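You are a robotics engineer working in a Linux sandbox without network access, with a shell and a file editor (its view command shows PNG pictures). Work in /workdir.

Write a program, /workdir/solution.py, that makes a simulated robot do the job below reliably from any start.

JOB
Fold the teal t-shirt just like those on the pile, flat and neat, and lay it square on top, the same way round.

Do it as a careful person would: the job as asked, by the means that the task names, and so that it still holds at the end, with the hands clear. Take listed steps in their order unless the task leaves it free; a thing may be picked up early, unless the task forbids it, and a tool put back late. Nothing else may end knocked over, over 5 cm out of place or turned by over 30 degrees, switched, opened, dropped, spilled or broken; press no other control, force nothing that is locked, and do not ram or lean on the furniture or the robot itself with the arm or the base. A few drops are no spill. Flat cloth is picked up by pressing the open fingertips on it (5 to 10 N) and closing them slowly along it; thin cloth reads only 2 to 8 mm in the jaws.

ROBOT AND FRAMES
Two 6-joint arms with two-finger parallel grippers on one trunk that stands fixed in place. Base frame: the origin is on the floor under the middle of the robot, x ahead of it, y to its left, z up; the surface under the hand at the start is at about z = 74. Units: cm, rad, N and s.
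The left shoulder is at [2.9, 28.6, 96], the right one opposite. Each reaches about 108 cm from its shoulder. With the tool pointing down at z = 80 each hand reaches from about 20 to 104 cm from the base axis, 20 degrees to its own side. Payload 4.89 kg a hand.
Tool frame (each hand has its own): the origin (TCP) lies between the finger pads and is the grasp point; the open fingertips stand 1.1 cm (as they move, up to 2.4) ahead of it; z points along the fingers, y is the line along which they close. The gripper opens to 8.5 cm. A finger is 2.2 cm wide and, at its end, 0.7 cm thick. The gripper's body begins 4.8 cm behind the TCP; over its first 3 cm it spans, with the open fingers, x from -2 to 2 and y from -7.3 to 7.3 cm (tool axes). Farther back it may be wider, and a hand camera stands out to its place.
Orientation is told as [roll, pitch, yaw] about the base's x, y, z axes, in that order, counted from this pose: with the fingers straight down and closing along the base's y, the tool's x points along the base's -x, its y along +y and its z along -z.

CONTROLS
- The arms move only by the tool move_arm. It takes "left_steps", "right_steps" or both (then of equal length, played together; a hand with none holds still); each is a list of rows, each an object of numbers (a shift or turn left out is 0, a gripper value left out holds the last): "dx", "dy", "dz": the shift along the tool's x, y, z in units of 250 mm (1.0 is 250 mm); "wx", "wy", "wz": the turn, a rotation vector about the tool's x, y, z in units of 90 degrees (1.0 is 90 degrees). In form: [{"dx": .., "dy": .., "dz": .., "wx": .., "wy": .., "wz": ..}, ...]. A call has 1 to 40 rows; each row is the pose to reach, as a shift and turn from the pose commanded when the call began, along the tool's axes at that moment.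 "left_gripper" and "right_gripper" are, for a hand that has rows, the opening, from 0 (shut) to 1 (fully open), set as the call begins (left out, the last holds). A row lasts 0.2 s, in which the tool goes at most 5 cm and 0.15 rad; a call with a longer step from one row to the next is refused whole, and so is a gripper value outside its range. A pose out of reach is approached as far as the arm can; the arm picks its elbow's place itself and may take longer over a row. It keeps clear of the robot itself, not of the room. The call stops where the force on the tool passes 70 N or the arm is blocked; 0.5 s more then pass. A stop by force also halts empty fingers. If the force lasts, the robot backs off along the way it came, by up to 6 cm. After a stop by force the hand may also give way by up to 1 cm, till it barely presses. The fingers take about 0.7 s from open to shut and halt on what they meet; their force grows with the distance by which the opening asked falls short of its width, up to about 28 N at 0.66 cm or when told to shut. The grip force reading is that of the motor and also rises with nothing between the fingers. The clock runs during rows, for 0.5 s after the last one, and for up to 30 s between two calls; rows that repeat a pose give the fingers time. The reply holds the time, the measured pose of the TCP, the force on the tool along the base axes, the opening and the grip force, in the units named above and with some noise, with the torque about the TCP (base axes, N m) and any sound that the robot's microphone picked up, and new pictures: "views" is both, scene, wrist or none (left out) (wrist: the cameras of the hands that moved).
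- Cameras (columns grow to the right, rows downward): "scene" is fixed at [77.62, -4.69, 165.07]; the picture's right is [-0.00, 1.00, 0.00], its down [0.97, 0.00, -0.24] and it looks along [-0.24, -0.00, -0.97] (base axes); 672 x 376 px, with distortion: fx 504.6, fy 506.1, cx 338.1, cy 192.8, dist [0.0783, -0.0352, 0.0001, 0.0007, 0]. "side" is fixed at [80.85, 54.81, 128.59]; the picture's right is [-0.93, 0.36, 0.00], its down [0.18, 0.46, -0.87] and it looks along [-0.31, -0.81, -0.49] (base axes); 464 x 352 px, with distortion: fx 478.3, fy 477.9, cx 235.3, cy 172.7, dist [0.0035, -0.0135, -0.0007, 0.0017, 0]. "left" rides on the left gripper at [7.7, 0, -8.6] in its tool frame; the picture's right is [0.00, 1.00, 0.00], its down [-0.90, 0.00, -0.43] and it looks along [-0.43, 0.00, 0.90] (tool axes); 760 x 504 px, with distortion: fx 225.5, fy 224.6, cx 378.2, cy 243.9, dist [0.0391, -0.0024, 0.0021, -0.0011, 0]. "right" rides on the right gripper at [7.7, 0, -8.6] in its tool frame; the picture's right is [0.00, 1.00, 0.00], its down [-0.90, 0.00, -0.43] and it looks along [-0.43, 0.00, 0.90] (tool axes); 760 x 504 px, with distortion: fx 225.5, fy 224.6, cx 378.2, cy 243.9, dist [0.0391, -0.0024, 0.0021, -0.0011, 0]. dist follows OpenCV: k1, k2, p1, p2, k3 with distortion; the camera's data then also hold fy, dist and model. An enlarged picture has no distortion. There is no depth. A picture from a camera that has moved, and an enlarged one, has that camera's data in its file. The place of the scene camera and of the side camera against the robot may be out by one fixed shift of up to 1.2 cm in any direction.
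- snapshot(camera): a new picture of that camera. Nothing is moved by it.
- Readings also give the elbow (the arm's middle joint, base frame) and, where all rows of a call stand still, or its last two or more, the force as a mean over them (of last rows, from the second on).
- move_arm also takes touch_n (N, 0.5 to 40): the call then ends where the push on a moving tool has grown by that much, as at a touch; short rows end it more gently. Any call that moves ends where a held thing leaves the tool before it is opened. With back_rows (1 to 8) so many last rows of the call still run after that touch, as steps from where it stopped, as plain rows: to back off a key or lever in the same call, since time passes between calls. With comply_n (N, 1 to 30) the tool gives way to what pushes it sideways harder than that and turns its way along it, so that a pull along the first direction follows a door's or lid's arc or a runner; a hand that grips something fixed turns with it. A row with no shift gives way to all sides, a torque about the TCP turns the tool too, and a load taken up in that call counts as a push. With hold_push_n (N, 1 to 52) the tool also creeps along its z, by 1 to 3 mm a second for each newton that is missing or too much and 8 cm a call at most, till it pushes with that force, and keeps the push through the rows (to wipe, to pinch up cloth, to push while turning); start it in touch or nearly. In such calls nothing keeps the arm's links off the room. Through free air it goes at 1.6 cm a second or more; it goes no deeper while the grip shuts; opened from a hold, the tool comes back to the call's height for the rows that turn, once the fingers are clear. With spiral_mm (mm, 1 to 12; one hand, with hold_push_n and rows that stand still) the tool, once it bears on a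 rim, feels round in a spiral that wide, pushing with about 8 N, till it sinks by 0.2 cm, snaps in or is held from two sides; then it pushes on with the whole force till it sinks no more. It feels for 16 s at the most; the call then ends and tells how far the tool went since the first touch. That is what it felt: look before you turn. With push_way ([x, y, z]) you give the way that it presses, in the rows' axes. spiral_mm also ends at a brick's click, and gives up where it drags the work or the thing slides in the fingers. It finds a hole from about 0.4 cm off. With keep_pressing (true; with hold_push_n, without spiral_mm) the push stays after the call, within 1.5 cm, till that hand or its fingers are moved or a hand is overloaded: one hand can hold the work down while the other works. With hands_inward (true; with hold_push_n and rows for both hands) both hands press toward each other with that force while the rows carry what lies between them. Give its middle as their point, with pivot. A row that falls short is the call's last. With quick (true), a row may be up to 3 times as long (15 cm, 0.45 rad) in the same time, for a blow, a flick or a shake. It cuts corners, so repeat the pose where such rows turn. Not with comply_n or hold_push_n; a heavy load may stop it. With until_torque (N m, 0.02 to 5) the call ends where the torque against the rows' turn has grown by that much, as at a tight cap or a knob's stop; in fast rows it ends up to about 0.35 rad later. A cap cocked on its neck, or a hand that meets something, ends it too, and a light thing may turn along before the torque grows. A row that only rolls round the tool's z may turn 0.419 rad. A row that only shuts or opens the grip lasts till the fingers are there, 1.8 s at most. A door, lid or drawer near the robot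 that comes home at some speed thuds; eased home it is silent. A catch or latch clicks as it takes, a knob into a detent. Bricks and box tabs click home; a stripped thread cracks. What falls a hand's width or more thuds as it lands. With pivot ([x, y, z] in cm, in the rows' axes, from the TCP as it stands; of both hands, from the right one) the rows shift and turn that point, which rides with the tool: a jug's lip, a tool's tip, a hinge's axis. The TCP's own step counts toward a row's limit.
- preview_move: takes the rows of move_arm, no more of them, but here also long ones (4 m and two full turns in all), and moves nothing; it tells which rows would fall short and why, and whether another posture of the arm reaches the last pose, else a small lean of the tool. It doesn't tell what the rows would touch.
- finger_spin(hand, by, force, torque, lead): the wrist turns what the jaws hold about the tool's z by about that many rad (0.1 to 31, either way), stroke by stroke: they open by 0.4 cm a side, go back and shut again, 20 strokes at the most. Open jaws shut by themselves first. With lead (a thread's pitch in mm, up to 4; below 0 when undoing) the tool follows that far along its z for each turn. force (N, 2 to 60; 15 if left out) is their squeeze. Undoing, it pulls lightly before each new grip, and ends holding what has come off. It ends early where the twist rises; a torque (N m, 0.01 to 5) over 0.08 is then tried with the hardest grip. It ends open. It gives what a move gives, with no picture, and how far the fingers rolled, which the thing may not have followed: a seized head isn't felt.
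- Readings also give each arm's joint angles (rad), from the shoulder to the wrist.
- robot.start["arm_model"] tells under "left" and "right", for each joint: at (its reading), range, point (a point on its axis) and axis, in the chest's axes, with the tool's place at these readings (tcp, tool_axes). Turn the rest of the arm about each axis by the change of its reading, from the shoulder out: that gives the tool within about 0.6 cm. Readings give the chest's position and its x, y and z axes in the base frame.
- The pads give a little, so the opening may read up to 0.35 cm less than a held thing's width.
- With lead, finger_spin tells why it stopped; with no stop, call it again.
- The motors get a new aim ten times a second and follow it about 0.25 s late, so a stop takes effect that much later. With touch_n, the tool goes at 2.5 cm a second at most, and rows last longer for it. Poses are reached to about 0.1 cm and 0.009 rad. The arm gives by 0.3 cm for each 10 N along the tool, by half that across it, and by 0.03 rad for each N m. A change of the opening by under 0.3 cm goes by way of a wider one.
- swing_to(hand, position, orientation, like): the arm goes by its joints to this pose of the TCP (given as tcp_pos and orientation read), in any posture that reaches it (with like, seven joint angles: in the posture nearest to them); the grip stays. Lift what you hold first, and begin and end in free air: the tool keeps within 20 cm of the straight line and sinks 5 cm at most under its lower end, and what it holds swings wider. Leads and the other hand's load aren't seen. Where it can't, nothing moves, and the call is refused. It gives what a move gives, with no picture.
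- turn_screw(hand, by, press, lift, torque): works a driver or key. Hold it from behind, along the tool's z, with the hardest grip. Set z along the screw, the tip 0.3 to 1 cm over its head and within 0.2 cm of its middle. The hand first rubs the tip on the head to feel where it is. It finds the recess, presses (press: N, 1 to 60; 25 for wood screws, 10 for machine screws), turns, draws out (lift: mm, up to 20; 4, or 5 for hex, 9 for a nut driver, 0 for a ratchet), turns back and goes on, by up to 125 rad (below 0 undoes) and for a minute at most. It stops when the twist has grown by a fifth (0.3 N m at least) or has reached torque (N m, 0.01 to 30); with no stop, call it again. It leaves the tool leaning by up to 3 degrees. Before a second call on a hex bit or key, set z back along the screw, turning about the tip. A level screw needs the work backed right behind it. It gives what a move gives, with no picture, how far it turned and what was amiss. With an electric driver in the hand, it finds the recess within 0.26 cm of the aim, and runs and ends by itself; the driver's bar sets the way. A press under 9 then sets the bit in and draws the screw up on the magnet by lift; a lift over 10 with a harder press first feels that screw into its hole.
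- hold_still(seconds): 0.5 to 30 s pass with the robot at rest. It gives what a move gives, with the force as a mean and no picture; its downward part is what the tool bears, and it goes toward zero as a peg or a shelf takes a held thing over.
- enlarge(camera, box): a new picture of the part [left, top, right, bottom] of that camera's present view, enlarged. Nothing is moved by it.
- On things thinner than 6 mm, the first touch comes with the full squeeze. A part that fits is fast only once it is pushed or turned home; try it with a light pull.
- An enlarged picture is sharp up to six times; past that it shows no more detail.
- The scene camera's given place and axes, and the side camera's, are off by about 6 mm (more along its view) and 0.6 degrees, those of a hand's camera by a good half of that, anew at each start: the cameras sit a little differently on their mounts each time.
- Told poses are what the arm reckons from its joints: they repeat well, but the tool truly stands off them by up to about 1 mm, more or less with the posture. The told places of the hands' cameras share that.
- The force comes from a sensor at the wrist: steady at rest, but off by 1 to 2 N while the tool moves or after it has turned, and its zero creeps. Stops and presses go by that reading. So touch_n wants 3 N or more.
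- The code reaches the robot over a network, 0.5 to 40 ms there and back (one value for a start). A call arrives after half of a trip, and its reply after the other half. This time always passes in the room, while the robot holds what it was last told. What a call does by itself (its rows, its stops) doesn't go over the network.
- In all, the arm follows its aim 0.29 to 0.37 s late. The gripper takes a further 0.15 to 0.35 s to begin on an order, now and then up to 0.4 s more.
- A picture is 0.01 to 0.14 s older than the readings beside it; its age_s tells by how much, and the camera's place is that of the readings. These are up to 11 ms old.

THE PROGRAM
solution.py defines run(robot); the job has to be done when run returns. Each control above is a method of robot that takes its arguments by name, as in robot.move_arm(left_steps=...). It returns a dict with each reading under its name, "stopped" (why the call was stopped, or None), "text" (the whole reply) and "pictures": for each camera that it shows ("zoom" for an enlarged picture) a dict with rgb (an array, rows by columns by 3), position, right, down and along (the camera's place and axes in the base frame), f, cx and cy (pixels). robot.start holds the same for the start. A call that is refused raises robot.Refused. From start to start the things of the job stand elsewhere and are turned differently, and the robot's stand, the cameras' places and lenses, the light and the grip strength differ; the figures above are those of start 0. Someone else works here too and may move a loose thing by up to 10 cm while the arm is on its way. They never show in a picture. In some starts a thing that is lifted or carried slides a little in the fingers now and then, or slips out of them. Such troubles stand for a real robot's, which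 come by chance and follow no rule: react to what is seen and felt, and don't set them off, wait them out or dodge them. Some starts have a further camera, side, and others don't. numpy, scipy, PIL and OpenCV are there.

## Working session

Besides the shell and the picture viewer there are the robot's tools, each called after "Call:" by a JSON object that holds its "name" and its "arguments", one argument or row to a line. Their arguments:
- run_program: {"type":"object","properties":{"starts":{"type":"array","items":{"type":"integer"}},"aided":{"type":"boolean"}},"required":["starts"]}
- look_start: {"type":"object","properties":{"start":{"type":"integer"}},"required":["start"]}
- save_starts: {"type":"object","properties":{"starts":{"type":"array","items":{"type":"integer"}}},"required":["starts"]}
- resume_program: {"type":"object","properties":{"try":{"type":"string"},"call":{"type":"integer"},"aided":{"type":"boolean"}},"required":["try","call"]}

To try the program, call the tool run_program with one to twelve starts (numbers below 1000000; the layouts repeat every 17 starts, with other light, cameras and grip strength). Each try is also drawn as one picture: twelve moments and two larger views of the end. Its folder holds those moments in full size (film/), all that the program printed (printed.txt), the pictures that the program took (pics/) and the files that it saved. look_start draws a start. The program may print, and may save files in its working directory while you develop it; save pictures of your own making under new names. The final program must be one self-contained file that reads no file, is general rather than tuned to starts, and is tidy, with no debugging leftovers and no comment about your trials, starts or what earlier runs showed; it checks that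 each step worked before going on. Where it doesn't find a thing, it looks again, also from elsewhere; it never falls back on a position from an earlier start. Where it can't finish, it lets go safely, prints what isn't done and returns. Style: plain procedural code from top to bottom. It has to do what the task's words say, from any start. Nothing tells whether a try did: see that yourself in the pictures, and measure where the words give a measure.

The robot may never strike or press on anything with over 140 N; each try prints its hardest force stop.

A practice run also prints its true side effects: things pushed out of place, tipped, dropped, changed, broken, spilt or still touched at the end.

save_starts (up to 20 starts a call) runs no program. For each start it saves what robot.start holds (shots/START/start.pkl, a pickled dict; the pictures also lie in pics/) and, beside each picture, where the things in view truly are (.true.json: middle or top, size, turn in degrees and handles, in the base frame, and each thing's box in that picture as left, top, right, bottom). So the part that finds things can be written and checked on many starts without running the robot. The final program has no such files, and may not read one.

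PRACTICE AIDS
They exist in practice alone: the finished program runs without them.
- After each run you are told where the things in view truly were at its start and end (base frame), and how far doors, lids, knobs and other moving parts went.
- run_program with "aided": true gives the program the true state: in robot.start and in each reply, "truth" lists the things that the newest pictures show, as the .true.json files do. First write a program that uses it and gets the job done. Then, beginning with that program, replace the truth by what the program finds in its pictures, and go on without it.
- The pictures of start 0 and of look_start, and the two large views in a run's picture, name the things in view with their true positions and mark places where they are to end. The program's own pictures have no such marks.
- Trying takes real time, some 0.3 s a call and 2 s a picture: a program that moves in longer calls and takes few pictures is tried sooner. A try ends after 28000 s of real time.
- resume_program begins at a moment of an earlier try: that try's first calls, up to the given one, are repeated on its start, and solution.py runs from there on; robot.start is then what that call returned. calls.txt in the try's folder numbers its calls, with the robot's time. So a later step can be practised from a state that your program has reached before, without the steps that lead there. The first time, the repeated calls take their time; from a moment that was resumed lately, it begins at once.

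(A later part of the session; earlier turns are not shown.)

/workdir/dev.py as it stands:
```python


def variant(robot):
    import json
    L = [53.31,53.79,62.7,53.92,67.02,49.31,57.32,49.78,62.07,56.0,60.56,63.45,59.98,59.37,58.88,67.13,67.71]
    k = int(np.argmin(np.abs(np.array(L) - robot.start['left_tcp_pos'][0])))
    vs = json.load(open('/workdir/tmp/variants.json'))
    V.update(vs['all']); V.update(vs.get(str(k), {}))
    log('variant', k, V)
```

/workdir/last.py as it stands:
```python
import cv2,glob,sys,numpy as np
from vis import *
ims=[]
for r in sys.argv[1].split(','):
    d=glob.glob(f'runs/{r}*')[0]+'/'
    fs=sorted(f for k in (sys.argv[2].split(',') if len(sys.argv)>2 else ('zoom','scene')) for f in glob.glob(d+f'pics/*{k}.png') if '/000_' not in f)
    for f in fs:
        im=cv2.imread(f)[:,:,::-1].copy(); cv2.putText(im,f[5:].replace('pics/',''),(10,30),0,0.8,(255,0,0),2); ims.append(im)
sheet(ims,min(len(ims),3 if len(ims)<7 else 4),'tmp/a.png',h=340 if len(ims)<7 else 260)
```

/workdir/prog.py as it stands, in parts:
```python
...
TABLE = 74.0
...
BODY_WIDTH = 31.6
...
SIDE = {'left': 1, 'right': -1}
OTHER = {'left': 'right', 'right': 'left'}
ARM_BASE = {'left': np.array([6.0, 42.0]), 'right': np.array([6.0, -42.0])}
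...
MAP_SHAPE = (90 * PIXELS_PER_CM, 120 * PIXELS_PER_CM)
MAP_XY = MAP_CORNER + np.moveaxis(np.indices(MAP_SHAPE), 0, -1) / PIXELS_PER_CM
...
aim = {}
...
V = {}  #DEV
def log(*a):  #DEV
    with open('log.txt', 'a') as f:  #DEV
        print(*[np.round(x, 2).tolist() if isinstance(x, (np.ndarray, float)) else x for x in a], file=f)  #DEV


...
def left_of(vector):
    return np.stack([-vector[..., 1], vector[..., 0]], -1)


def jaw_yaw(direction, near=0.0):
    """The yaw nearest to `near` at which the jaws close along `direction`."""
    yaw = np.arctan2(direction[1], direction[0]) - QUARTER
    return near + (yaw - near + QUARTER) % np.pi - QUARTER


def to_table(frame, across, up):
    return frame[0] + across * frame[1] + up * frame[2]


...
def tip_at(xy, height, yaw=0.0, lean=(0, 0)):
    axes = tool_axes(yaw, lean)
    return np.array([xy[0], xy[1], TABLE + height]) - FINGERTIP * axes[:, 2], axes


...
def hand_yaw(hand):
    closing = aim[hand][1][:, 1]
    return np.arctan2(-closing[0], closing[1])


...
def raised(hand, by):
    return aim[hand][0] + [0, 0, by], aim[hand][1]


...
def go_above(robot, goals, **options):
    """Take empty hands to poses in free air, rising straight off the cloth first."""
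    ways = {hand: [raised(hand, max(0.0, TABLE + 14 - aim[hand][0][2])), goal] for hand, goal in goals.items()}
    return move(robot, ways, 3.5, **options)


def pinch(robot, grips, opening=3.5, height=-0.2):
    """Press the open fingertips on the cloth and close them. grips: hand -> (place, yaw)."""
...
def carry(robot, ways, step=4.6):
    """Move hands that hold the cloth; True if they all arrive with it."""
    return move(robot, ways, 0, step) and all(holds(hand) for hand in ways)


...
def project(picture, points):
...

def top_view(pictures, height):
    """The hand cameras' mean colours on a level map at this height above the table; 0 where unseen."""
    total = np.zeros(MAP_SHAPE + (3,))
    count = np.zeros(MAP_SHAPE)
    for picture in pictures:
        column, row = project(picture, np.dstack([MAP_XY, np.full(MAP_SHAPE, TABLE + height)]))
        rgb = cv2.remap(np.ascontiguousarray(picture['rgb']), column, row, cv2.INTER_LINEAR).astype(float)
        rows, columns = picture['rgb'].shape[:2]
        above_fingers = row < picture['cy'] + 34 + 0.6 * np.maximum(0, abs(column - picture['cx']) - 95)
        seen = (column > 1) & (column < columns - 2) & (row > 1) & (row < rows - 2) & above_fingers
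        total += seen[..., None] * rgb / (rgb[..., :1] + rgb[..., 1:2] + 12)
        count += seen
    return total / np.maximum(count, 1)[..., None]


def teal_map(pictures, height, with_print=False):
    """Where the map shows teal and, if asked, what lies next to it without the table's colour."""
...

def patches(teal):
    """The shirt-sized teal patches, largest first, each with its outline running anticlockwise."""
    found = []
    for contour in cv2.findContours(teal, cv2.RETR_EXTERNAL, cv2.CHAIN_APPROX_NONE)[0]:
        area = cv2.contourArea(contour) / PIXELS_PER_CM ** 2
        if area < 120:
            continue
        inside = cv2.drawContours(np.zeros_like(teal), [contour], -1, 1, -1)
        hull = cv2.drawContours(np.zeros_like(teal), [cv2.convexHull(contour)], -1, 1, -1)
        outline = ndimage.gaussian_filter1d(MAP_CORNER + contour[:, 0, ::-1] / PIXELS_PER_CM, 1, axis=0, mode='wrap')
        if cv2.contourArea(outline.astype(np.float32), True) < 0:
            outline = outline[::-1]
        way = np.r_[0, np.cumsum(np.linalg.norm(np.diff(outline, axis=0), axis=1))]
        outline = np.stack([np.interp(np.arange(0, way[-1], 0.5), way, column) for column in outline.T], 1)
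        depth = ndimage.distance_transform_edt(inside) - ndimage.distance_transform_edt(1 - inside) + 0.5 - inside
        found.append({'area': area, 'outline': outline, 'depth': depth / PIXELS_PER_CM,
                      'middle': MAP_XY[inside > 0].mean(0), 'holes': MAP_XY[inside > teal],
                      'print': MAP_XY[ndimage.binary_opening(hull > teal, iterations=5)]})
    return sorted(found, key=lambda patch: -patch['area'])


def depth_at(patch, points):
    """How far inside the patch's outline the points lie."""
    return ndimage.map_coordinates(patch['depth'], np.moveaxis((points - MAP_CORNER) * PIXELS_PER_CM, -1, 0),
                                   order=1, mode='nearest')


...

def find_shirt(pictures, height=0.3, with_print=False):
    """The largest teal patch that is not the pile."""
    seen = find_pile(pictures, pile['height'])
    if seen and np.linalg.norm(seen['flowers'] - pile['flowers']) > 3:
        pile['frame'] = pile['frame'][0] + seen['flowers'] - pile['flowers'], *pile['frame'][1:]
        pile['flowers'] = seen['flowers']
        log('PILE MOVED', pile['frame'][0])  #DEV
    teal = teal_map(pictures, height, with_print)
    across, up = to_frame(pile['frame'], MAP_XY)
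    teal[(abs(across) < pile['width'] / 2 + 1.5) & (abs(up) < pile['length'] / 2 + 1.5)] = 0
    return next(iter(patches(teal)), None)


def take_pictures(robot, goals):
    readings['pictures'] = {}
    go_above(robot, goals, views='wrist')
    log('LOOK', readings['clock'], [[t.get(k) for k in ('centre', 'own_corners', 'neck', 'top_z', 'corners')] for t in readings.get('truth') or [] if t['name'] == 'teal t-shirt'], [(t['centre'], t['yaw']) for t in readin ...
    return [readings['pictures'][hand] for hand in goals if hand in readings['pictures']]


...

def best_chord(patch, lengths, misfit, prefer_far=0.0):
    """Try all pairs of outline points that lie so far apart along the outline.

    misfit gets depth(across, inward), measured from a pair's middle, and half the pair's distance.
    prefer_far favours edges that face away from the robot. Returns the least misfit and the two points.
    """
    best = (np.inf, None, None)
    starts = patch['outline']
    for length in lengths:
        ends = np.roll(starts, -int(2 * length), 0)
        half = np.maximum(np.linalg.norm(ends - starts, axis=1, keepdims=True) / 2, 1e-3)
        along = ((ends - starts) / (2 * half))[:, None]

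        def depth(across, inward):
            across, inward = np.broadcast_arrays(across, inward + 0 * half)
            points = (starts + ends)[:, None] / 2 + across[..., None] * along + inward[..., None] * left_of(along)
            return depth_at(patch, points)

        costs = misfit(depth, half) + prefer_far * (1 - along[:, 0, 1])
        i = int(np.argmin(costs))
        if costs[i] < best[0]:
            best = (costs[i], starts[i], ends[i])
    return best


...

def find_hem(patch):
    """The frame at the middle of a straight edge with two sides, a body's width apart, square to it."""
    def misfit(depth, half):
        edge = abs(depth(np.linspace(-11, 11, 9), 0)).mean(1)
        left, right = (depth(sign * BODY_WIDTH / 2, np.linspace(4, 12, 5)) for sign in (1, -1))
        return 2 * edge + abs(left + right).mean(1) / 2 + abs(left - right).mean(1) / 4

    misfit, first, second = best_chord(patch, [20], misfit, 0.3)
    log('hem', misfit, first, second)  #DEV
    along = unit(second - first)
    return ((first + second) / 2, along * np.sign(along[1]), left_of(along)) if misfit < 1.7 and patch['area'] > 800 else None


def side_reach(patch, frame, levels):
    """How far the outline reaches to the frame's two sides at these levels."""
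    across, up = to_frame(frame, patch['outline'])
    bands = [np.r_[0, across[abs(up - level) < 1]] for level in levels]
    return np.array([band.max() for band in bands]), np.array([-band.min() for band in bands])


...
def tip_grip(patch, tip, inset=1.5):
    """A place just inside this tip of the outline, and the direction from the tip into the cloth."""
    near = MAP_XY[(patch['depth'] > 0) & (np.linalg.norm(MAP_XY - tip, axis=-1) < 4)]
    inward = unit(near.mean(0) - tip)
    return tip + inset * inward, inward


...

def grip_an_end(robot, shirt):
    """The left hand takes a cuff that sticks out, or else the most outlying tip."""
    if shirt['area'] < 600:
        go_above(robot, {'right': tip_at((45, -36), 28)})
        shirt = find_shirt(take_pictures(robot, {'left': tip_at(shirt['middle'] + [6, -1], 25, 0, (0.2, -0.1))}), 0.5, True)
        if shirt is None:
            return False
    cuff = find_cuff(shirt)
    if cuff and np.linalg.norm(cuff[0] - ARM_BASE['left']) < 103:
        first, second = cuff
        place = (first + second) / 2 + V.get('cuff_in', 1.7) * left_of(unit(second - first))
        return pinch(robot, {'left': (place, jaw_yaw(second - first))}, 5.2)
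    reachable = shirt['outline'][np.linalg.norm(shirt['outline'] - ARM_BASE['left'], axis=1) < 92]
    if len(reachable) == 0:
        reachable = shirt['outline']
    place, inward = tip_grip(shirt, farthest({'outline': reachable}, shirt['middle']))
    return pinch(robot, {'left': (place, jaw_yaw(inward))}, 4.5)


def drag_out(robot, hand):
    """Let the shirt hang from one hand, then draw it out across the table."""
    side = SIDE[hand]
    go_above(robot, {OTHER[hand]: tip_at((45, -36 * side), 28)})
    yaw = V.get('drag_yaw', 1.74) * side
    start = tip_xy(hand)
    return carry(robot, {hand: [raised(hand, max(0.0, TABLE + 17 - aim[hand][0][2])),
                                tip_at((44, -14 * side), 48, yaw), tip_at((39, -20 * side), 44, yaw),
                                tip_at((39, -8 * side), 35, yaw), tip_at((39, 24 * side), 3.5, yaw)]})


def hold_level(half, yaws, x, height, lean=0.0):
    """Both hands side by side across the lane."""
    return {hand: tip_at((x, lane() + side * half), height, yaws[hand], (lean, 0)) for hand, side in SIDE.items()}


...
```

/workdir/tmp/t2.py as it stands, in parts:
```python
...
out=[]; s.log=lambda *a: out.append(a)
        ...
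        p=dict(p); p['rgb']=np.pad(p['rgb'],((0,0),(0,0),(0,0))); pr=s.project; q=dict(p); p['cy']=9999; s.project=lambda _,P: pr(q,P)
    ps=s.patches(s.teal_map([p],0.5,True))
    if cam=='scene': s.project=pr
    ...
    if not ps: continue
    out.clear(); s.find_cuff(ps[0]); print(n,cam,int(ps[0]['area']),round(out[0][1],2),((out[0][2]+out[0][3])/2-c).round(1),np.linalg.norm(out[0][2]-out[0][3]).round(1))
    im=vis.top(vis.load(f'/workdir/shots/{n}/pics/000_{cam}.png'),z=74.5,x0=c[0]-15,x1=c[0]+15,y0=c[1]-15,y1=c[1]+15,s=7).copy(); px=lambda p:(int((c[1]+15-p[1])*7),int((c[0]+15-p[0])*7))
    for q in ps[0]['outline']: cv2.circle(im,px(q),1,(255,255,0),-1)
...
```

View /workdir/tmp/a.png

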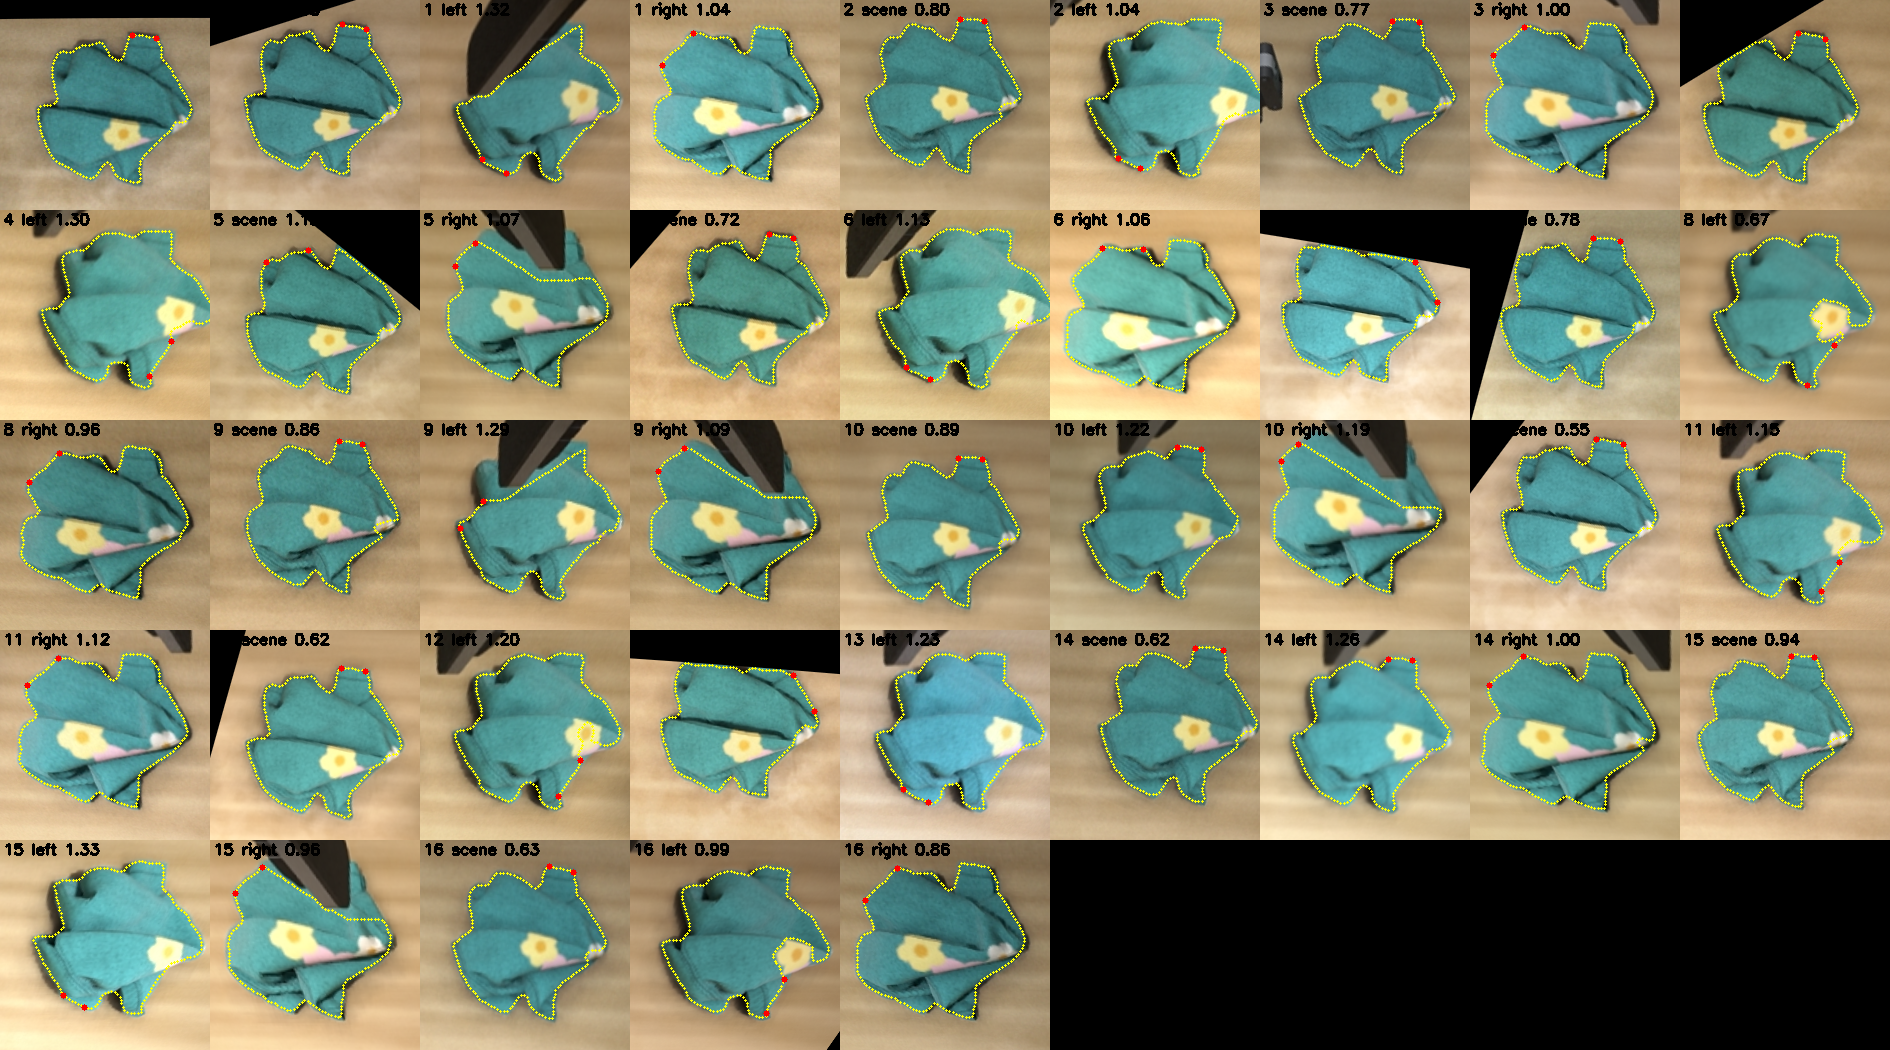

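```bash
cd /workdir; python3 - <<'E'
s=open('prog.py').read()
a=s.index('def top_view'); b=s.index('def patches')
s=s[:a]+'''def teal_map(pictures, height):
    """Where the hand cameras see teal, on a level map at this height above the table."""
    total = np.zeros(MAP_SHAPE)
    count = np.zeros(MAP_SHAPE)
    for picture in pictures:
        column, row = project(picture, np.dstack([MAP_XY, np.full(MAP_SHAPE, TABLE + height)]))
        rgb = cv2.remap(np.ascontiguousarray(picture['rgb']), column, row, cv2.INTER_LINEAR).astype(float)
        rows, columns = picture['rgb'].shape[:2]
        above_fingers = row < picture['cy'] + 34 + 0.6 * np.maximum(0, abs(column - picture['cx']) - 95)
        seen = (column > 1) & (column < columns - 2) & (row > 1) & (row < rows - 2) & above_fingers
        total += seen * (rgb[..., 1] - rgb[..., 0]) / (rgb[..., 1] + rgb[..., 0] + 12)
        count += seen
    return ndimage.binary_opening(total / np.maximum(count, 1) > 0.13, np.ones((3, 3))).astype(np.uint8)


'''+s[b:]
s=s.replace("def find_shirt(pictures, height=0.3, with_print=False):","def find_shirt(pictures, height=0.3):").replace("    teal = teal_map(pictures, height, with_print)\n","    teal = teal_map(pictures, height)\n")
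s=s.replace("'middle': MAP_XY[inside > 0].mean(0)","'middle': MAP_XY[hull > 0].mean(0)")
a=s.index('def best_chord'); b=s.index('def side_reach')
s=s[:a]+'''def find_hem(patch):
    """The frame at the middle of a straight edge with two sides, a body's width apart, square to it."""
    starts = patch['outline'][:, None]
    ends = np.roll(starts, -40, 0)
    along = (ends - starts) / np.maximum(np.linalg.norm(ends - starts, axis=-1, keepdims=True), 1e-3)
    frames = (starts + ends) / 2, along, left_of(along)
    edge = depth_at(patch, to_table(frames, np.linspace(-11, 11, 9)[:, None], 0))
    left, right = (depth_at(patch, to_table(frames, side * BODY_WIDTH / 2, np.linspace(4, 12, 5)[:, None]))
                   for side in (1, -1))
    facing_the_robot = 1 - along[:, 0, 1]
    misfit = 2 * abs(edge).mean(1) + (abs(left + right) / 2 + abs(left - right) / 4).mean(1) + 0.3 * facing_the_robot
    middle, across, up = (part[np.argmin(misfit), 0] for part in frames)
    log('hem', float(misfit.min()), middle, up, patch['area'])  #DEV
    return (middle, across * np.sign(across[1]), up) if misfit.min() < 1.7 and patch['area'] > 800 else None


'''+s[b:]
a=s.index('def grip_an_end'); b=s.index('def hold_level')
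s=s[:a]+'''def grip_an_end(robot, shirt):
    """The left hand takes the tip that sticks out farthest, seen from straight above if the shirt is a heap."""
    if shirt['area'] < 600:
        above = tip_at(shirt['middle'] + [7, -1], 28, 0, (0.2, -0.05))
        shirt = find_shirt(take_pictures(robot, {'left': above, 'right': parked('right')})[:1], 0.5)
        if shirt is None:
            return
    out_of_reach = np.linalg.norm(shirt['outline'] - ARM_BASE['left'], axis=1) > 102
    tip = shirt['outline'][np.argmax(np.linalg.norm(shirt['outline'] - shirt['middle'], axis=1) - 99 * out_of_reach)]
    place, inward = tip_grip(shirt, tip, V.get('first_in', 2.3))
    log('end', tip - shirt['middle'], inward)  #DEV
    yaw = jaw_yaw(left_of(inward), -0.4)
    if V.get('first_yaw') is not None: yaw = V['first_yaw']; place = place + [0, 0.8]  #DEV
    pinch(robot, {'left': (place, yaw)}, V.get('first_op', 5.2))


def parked(hand):
    return tip_at((45, 36 * SIDE[hand]), 28)


def drag_out(robot, hand):
    """Let the shirt hang from one hand, then draw it out across the table."""
    side = SIDE[hand]
    if np.linalg.norm(aim[OTHER[hand]][0] - parked(OTHER[hand])[0]) > 1:
        go_above(robot, {OTHER[hand]: parked(OTHER[hand])})
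    yaw = np.clip(hand_yaw(hand) + V.get('turn', 1.74) * side, -1.8, 1.8)
    return carry(robot, {hand: [raised(hand, max(0.0, TABLE + 17 - aim[hand][0][2])),
                                tip_at((44, -14 * side), 48, yaw), tip_at((39, -20 * side), 44, yaw),
                                tip_at((39, -8 * side), 35, yaw), tip_at((39, 24 * side), 3.5, yaw)]})


'''+s[b:]
open('prog.py','w').write(s)
t=open('tmp/t2.py').read()
t=t.replace("0.5,True)","0.5)")
a=t.index("    out.clear()"); b=t.index("    im=vis.top")
t=t[:a]+"    o=ps[0]['outline']; r=np.linalg.norm(o-ps[0]['middle'],axis=1); tip=o[r.argmax()]; pl,iw=s.tip_grip(ps[0],tip,2.3); out[:]=[(0,r.max()-r[np.linalg.norm(o-tip,axis=1)>7].max(),tip,pl)]\n    if cam=='scene': print(n,round(out[0][1],1),(pl-c+[74.3,-4.2]).round(1),iw.round(2))\n"+t[b:]
open('tmp/t2.py','w').write(t)
E
cat prog.py dev.py > solution.py; python3 tmp/t2.py;  python3 fake2.py 0,7; grep -v '^t=' tmp/log.txt | cut -c1-200 | grep -A1 '^end'
```

```text
0 0.6 [ 82.1 -10. ] [-0.78  0.63]
1 0.5 [ 83.3 -10. ] [-0.71  0.71]
2 0.2 [84.4 -8.4] [-0.77  0.63]
3 0.2 [ 84.4 -10.5] [-0.7   0.71]
4 0.6 [82.2 -8.2] [-0.74  0.67]
5 0.3 [ 74.8 -14. ] [0.26 0.97]
6 0.5 [ 83.5 -11. ] [-0.74  0.67]
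7 0.0 [ 76.6 -12.3] [0.25 0.97]
8 0.4 [83.2 -9.1] [-0.75  0.66]
9 0.1 [84.1 -9.5] [-0.83  0.56]
10 0.2 [81.8 -8.3] [-0.75  0.67]
11 0.5 [84.3 -9.5] [-0.73  0.68]
12 0.3 [ 81.6 -10. ] [-0.71  0.7 ]
13 0.1 [ 76.9 -13.8] [0.36 0.93]
14 0.3 [ 84.7 -12.3] [-0.71  0.7 ]
15 0.0 [83.5 -7.1] [-0.84  0.54]
16 0.1 [83.2 -9.2] [-0.78  0.63]
done 141.60000000000005
0 58 calls
done 141.20000000000005
7 58 calls
end [9.65, -6.87] [-0.75, 0.66]
PINCH ('left', [82.7, -10.5], -0.72)
--
end [9.65, -6.87] [-0.75, 0.66]
PINCH ('left', [82.7, -10.5], -0.72)
```

```bash
cd /workdir; python3 - <<'E'
s=open('prog.py').read()
a=s.index("    out_of_reach = np"); b=s.index("    place, inward = tip_grip(shirt, tip, V.get('first_in'")
s=s[:a]+'''    from_middle = np.linalg.norm(shirt['outline'] - shirt['middle'], axis=1)
    from_arm = np.linalg.norm(shirt['outline'] - ARM_BASE['left'], axis=1)
    tip = shirt['outline'][np.argmax(from_middle + 0.3 * from_arm - 99 * (from_arm > 102))]
'''+s[b:]
open('prog.py','w').write(s)
t=open('tmp/t2.py').read()
t=t.replace("axis=1); tip=o","axis=1)+0.3*np.linalg.norm(o-[6,42],axis=1); tip=o").replace("if cam=='scene': print(n,","print(n,cam,")
open('tmp/t2.py','w').write(t)
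E
cat prog.py dev.py > solution.py; python3 tmp/t2.py;  python3 fake2.py 0
```

```text
0 scene 2.1 [ 82.1 -10. ] [-0.78  0.63]
1 scene 2.2 [83.5 -9.8] [-0.77  0.63]
1 right 1.8 [83.  -9.6] [-0.79  0.61]
2 scene 2.3 [84.4 -8.4] [-0.77  0.63]
2 left 1.1 [ 84.8 -11.6] [-0.73  0.69]
3 scene 2.2 [ 84.4 -10.5] [-0.7   0.71]
3 right 1.3 [83.7 -8.6] [-0.88  0.47]
4 scene 2.5 [82.2 -8.2] [-0.74  0.67]
4 left 1.6 [ 84.5 -11.8] [-0.74  0.67]
5 scene 0.1 [ 75.  -13.9] [0.12 0.99]
6 scene 2.3 [ 83.5 -11. ] [-0.74  0.67]
6 left 1.2 [ 84.6 -11.7] [-0.63  0.78]
6 right 1.6 [82.6 -9. ] [-0.8   0.59]
7 scene 0.7 [ 79.9 -10.2] [-0.8  0.6]
8 scene 2.4 [83.2 -9.1] [-0.75  0.66]
8 left 2.4 [83.8 -9.8] [-0.71  0.71]
8 right 1.4 [83.1 -9.4] [-0.85  0.53]
9 scene 2.3 [84.1 -9.5] [-0.83  0.56]
10 scene 2.3 [81.8 -8.3] [-0.75  0.67]
10 left 2.2 [83.5 -9.2] [-0.71  0.71]
11 scene 2.4 [84.3 -9.5] [-0.73  0.68]
11 left 1.9 [ 83.1 -10.7] [-0.69  0.72]
11 right 1.6 [83.5 -9.2] [-0.84  0.54]
12 scene 2.0 [ 81.6 -10. ] [-0.71  0.7 ]
12 left 1.9 [ 84.1 -10.6] [-0.68  0.73]
13 scene 0.3 [ 80.8 -11.2] [-0.8   0.61]
13 left 1.9 [ 84.1 -10.9] [-0.64  0.77]
14 scene 2.5 [ 84.7 -12.3] [-0.71  0.7 ]
14 left 2.3 [83.3 -9.5] [-0.74  0.67]
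14 right 1.4 [83.5 -8.8] [-0.86  0.52]
15 scene 2.3 [83.5 -7.1] [-0.84  0.54]
15 left 1.9 [ 84.3 -10.5] [-0.74  0.67]
16 scene 2.4 [83.2 -9.2] [-0.78  0.63]
16 left 1.5 [ 83.5 -10.1] [-0.57  0.82]
16 right 1.7 [83.5 -9. ] [-0.81  0.59]
done 141.60000000000005
0 58 calls
```

```bash
cd /workdir; echo '{"all":{"tol":6,"film":1,"rounds":1}}' > tmp/variants.json
```

```text
(no output)
```

Call:
{"name": "resume_program", "arguments": {
  "try": "006_start5",
  "call": 23,
  "aided": true
}}

```text
start 5: the program ran to its end; ended at 155 s after 36 calls; force stops 0; side effects: none; picture: runs/011_start5/film.png
truly, at the start (base frame, cm): teal t-shirt middle [69.3, 5.8, 76.2], its own corners (two of the hem, then the upper outer ends) [[74.4, 6.5, 74.5], [72.6, 5.6, 74.2], [65.5, 11.5, 74.1], [77.7, -2.0, 74.1]], the middle of its top edge [64.5, 1.4, 74.2], 23% lying open; folded teal t-shirt middle [68.2, 44.6, 77.1], turned -87.0 degrees; folded teal t-shirt middle [69.3, 45.2, 75.0], turned -89.0 degrees
truly, at the end (base frame, cm): teal t-shirt middle [68.2, 44.9, 80.3], its own corners (two of the hem, then the upper outer ends) [[74.0, 45.4, 79.6], [75.3, 41.8, 78.9], [80.4, 38.5, 77.6], [68.5, 44.6, 79.1]], the middle of its top edge [76.9, 45.2, 78.3], 23% lying open; folded teal t-shirt middle [68.2, 44.6, 77.1], turned -87.0 degrees; folded teal t-shirt middle [69.3, 45.2, 75.0], turned -89.0 degrees
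not neat 155.1
```

```bash
cd /workdir; cut -c1-330 runs/011_start5/log.txt; python3 last.py 011 zoom,scene
```

```text
variant 0 {'tol': 6, 'film': 1, 'rounds': 1}
t=63.0  ('l', [51.28, 14.96, 116.36], [-3.8, -3.9, 2.3], 3.51, 0.1) ('r', [51.32, -14.96, 116.24], [1.5, -3.1, -0.2], 3.48, 0.0)
LOOK 63.0 [[[51.0, 0.3, 74.6], [[72.3, 15.5, 74.9], [72.3, -13.3, 74.5], [45.6, -16.5, 74.1], [41.1, 18.8, 74.1]], [31.6, -0.5, 74.2], 77.7, [[36.0, 17.3, 76.6], [36.6, -15.0, 74.3], [72.6, -14.8, 75.1], [72.6, 16.2, 74.3]]]] []
t=66.0  ('l', [70.43, 51.16, 107.45], [-3.6, -4.3, 1.6], 3.51, 0.1)
LOOK 66.0 [[[51.0, 0.3, 74.6], [[72.3, 15.5, 74.9], [72.3, -13.3, 74.5], [45.6, -16.5, 74.1], [41.1, 18.8, 74.1]], [31.6, -0.5, 74.2], 77.7, [[36.0, 17.3, 76.6], [36.6, -15.0, 74.3], [72.6, -14.8, 75.1], [72.6, 16.2, 74.3]]]] [([68.2, 44.6, 77.1], -87.0), ([69.3, 45.2, 75.0], -89.0)]
t=67.7  ('l', [70.51, 37.15, 107.42], [-3.5, -4.8, 1.0], 3.51, 0.1)
LOOK 67.7 [[[51.0, 0.3, 74.6], [[72.3, 15.5, 74.9], [72.3, -13.3, 74.5], [45.6, -16.5, 74.1], [41.1, 18.8, 74.1]], [31.6, -0.5, 74.2], 77.7, [[36.0, 17.3, 76.6], [36.6, -15.0, 74.3], [72.6, -14.8, 75.1], [72.6, 16.2, 74.3]]]] [([68.2, 44.6, 77.1], -87.0), ([69.3, 45.2, 75.0], -89.0)]
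PILE [67.72, 45.18] -86.9 17.77 21.1 4.26 [-0.16, -4.36]
t=70.2  ('l', [52.01, 14.97, 116.44], [-3.5, -3.0, 1.5], 3.51, 0.1) ('r', [52.02, -14.99, 116.35], [1.6, -3.1, 0.4], 3.48, 0.0)
LOOK 70.2 [[[51.0, 0.3, 74.6], [[72.3, 15.5, 74.9], [72.3, -13.3, 74.5], [45.6, -16.5, 74.1], [41.1, 18.8, 74.1]], [31.6, -0.5, 74.2], 77.7, [[36.0, 17.3, 76.6], [36.6, -15.0, 74.3], [72.6, -14.8, 75.1], [72.6, 16.2, 74.3]]]] []
hem 0.52 [73.0, -0.27] [-1.0, 0.03] 1308.34
flat 42.33 15.58 1.0 [15.97, 15.82, 15.72, 15.63] [15.63, 15.72, 15.57, 15.63] [18.64, 16.37] 1308.34 0.0
PINCH ('left', [39.4, 17.5], -0.02) ('right', [70.9, 14.7], -0.02)
t=74.2  ('l', [39.38, 17.45, 76.51], [-4.2, -4.5, 10.7], 4.08, 1.5) ('r', [70.76, 14.77, 76.39], [1.9, -2.5, 5.5], 4.05, 0.7)
t=76.1  ('l', [39.46, 17.33, 76.67], [-2.3, -6.6, 13.0], 0.51, 23.3) ('r', [70.83, 14.77, 76.56], [2.0, -4.1, 7.9], 0.24, 22.8)
t=78.8  ('l', [38.95, 0.1, 77.35], [-2.6, -5.3, 2.3], 0.49, 22.8) ('r', [70.41, 1.35, 77.31], [1.6, -2.0, 0.5], 0.24, 22.8)
t=80.2  ('l', [38.94, 0.11, 77.34], [-2.3, -5.7, 1.7], 2.97, 0.0) ('r', [70.41, 1.36, 77.31], [1.3, -1.5, 0.8], 3.05, 0.0)
t=83.4  ('l', [52.0, 15.0, 116.44], [-3.9, -4.5, 1.6], 3.56, 0.1) ('r', [52.03, -15.0, 116.38], [1.8, -3.0, 0.5], 3.51, 0.1)
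LOOK 83.4 [[[51.5, -1.9, 74.7], [[72.2, 0.1, 76.2], [73.0, -11.7, 74.4], [46.7, -16.0, 74.1], [40.9, 1.6, 77.2]], [32.1, -0.3, 74.2], 77.7, [[32.5, 8.8, 75.0], [37.6, -14.7, 74.3], [73.7, -12.9, 75.1], [73.1, 8.7, 74.4]]]] []
follow [0.67, 1.78, 0.9] 0.17
side [7.06, 7.1, 7.14, 7.25, 7.47, 7.52, 7.56, 7.6, 7.64, 7.93, 7.98, 8.02, 7.98, 7.86, 8.14, 8.19, 8.42, 8.52]
PINCH ('right', [42.0, -14.8], 0.02) ('left', [71.5, -12.5], 0.02)
t=87.2  ('r', [42.02, -14.74, 76.41], [2.5, -3.4, 6.6], 4.08, 0.7) ('l', [71.52, -12.52, 76.53], [-4.2, -4.0, 8.2], 4.13, 0.5)
t=89.6  ('r', [42.05, -14.65, 76.59], [2.0, -1.4, 11.1], 0.49, 22.4) ('l', [71.55, -12.43, 76.72], [-4.2, -2.1, 10.5], 0.32, 22.3)
t=91.9  ('r', [41.65, 0.06, 77.33], [2.6, -4.4, 1.8], 0.49, 22.7) ('l', [71.24, -1.01, 77.43], [-4.5, -3.0, 1.5], 0.32, 22.8)
t=93.4  ('r', [41.67, 0.06, 77.45], [3.0, -4.2, 3.4], 3.05, 0.1) ('l', [71.24, -1.03, 77.42], [-5.0, -2.2, 3.5], 3.0, 0.1)
t=96.5  ('l', [52.07, 15.01, 116.42], [-4.1, -4.5, 0.8], 3.48, 0.1) ('r', [52.05, -14.99, 116.41], [1.5, -2.7, 0.1], 3.51, 0.0)
LOOK 96.5 [[[51.6, 0.7, 74.9], [[72.1, 0.9, 75.5], [73.4, -2.6, 76.1], [45.0, -3.6, 75.0], [41.4, 1.7, 76.5]], [32.4, 0.1, 74.2], 78.2, [[32.9, 9.2, 74.8], [31.2, -5.2, 74.2], [74.0, -5.5, 74.7], [73.2, 8.2, 74.4]]]] []
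follow [0.28, -0.61, -0.49] 0.18
side [7.15, 7.41, 7.67, 7.68, 7.93, 7.94, 7.95, 7.96, 7.72, 7.72, 7.72, 7.49, 7.47, 7.25, 7.26, 7.27, 7.27, 7.28]
PINCH ('left', [72.8, 5.5], -1.57) ('right', [72.7, -3.8], 1.57)
t=100.7  ('l', [72.96, 5.94, 76.64], [0.5, 14.0, 6.1], 4.0, 0.7) ('r', [72.8, -4.1, 76.55], [-1.4, -13.4, 6.6], 4.08, 1.2)
t=106.5  ('l', [72.96, 5.92, 76.77], [-0.9, 14.0, 8.4], 0.35, 22.7) ('r', [72.75, -4.06, 76.72], [-2.3, -14.2, 9.7], 0.76, 8.9)
t=112.0  ('l', [33.47, 5.99, 78.48], [0.3, 15.7, 1.6], 0.35, 22.7) ('r', [33.38, -3.92, 78.41], [0.6, -17.6, -0.5], 0.68, 7.6)
t=113.5  ('l', [33.46, 5.98, 78.43], [-0.3, 15.9, 1.3], 3.05, 0.0) ('r', [33.36, -3.91, 78.36], [1.6, -16.8, -0.8], 3.0, 0.1)
t=117.2  ('l', [52.02, 14.93, 116.4], [-3.9, -4.5, 1.1], 3.56, 0.0) ('r', [52.06, -14.99, 116.33], [2.4, -3.3, 0.4], 3.48, 0.0)
LOOK 117.2 [[[42.7, 1.0, 75.5], [[32.5, 1.1, 74.2], [30.2, -2.4, 74.6], [45.0, -3.7, 74.9], [41.5, 2.0, 76.4]], [32.9, 0.4, 74.2], 78.7, [[31.5, -4.8, 74.2], [51.7, -6.6, 75.6], [52.7, 7.9, 75.5], [32.1, 8.9, 76.9]]]] []
packet 21.98 [7.77, 7.95, 8.18, 8.5, 8.73, 8.72] [7.69, 7.5, 7.26, 7.27, 7.27, 7.28] 16.45
t=120.3  ('l', [70.73, 52.23, 107.44], [-3.8, -3.7, 1.5], 3.56, 0.0)
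LOOK 120.3 [[[42.7, 1.0, 75.5], [[32.5, 1.1, 74.2], [30.2, -2.4, 74.6], [45.0, -3.7, 74.9], [41.5, 2.0, 76.4]], [32.9, 0.4, 74.2], 78.7, [[31.5, -4.8, 74.2], [51.7, -6.6, 75.6], [52.7, 7.9, 75.5], [32.1, 8.9, 76.9]]]] [([68.2, 44.6, 77.1], -87.0), ([69.3, 45.2, 75.0], -89.0)]
t=122.0  ('l', [70.75, 38.17, 107.41], [-3.7, -3.8, 1.3], 3.56, 0.2)
LOOK 122.0 [[[42.7, 1.0, 75.5], [[32.5, 1.1, 74.2], [30.2, -2.4, 74.6], [45.0, -3.7, 74.9], [41.5, 2.0, 76.4]], [32.9, 0.4, 74.2], 78.7, [[31.5, -4.8, 74.2], [51.7, -6.6, 75.6], [52.7, 7.9, 75.5], [32.1, 8.9, 76.9]]]] [([68.2, 44.6, 77.1], -87.0), ([69.3, 45.2, 75.0], -89.0)]
PILE [67.71, 45.21] -86.91 17.82 21.1 4.23 [-0.2, -4.35]
t=125.1  ('r', [45.05, -18.01, 106.38], [2.0, -2.4, 0.6], 3.48, 0.0) ('l', [52.27, 1.42, 101.41], [-1.4, -1.1, 0.9], 3.56, 0.1)
t=127.2  ('l', [54.77, 1.47, 86.71], [-2.2, 1.6, 0.1], 4.43, 0.1)
t=129.5  ('l', [49.33, 1.46, 77.69], [-1.2, 1.7, -0.5], 4.43, 0.0)
t=136.4  ('l', [50.46, 1.47, 76.75], [-3.0, 1.0, 2.6], 0.84, 11.4)
t=139.3  ('l', [37.26, 1.54, 104.63], [-0.6, 0.8, -0.2], 0.81, 10.3)
t=144.4  ('l', [77.56, 45.81, 103.32], [0.1, -1.0, 1.0], 0.81, 9.3)
t=148.0  ('l', [57.04, 44.63, 81.61], [1.6, -1.3, 1.7], 0.81, 9.8)
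t=149.5  ('l', [57.05, 44.63, 81.51], [0.4, -1.8, 1.5], 3.0, 0.1)
t=151.2  ('l', [54.02, 44.43, 90.57], [0.2, -1.0, 0.5], 3.0, 0.0)
t=155.1  ('l', [70.73, 45.18, 110.43], [-3.7, -3.9, 0.8], 3.48, 0.1)
LOOK 155.1 [[[68.2, 44.9, 80.3], [[74.0, 45.4, 79.6], [75.3, 41.8, 78.9], [80.4, 38.5, 77.6], [68.5, 44.6, 79.1]], [76.9, 45.2, 78.3], 84.2, [[56.2, 50.7, 79.7], [59.5, 40.1, 79.7], [81.3, 39.1, 79.5], [74.9, 53.0, 80.1]]]] [([68.2, 44.6, 77.1], -87.0), ([69.3, 45.2, 75.0], -89.0)]
```

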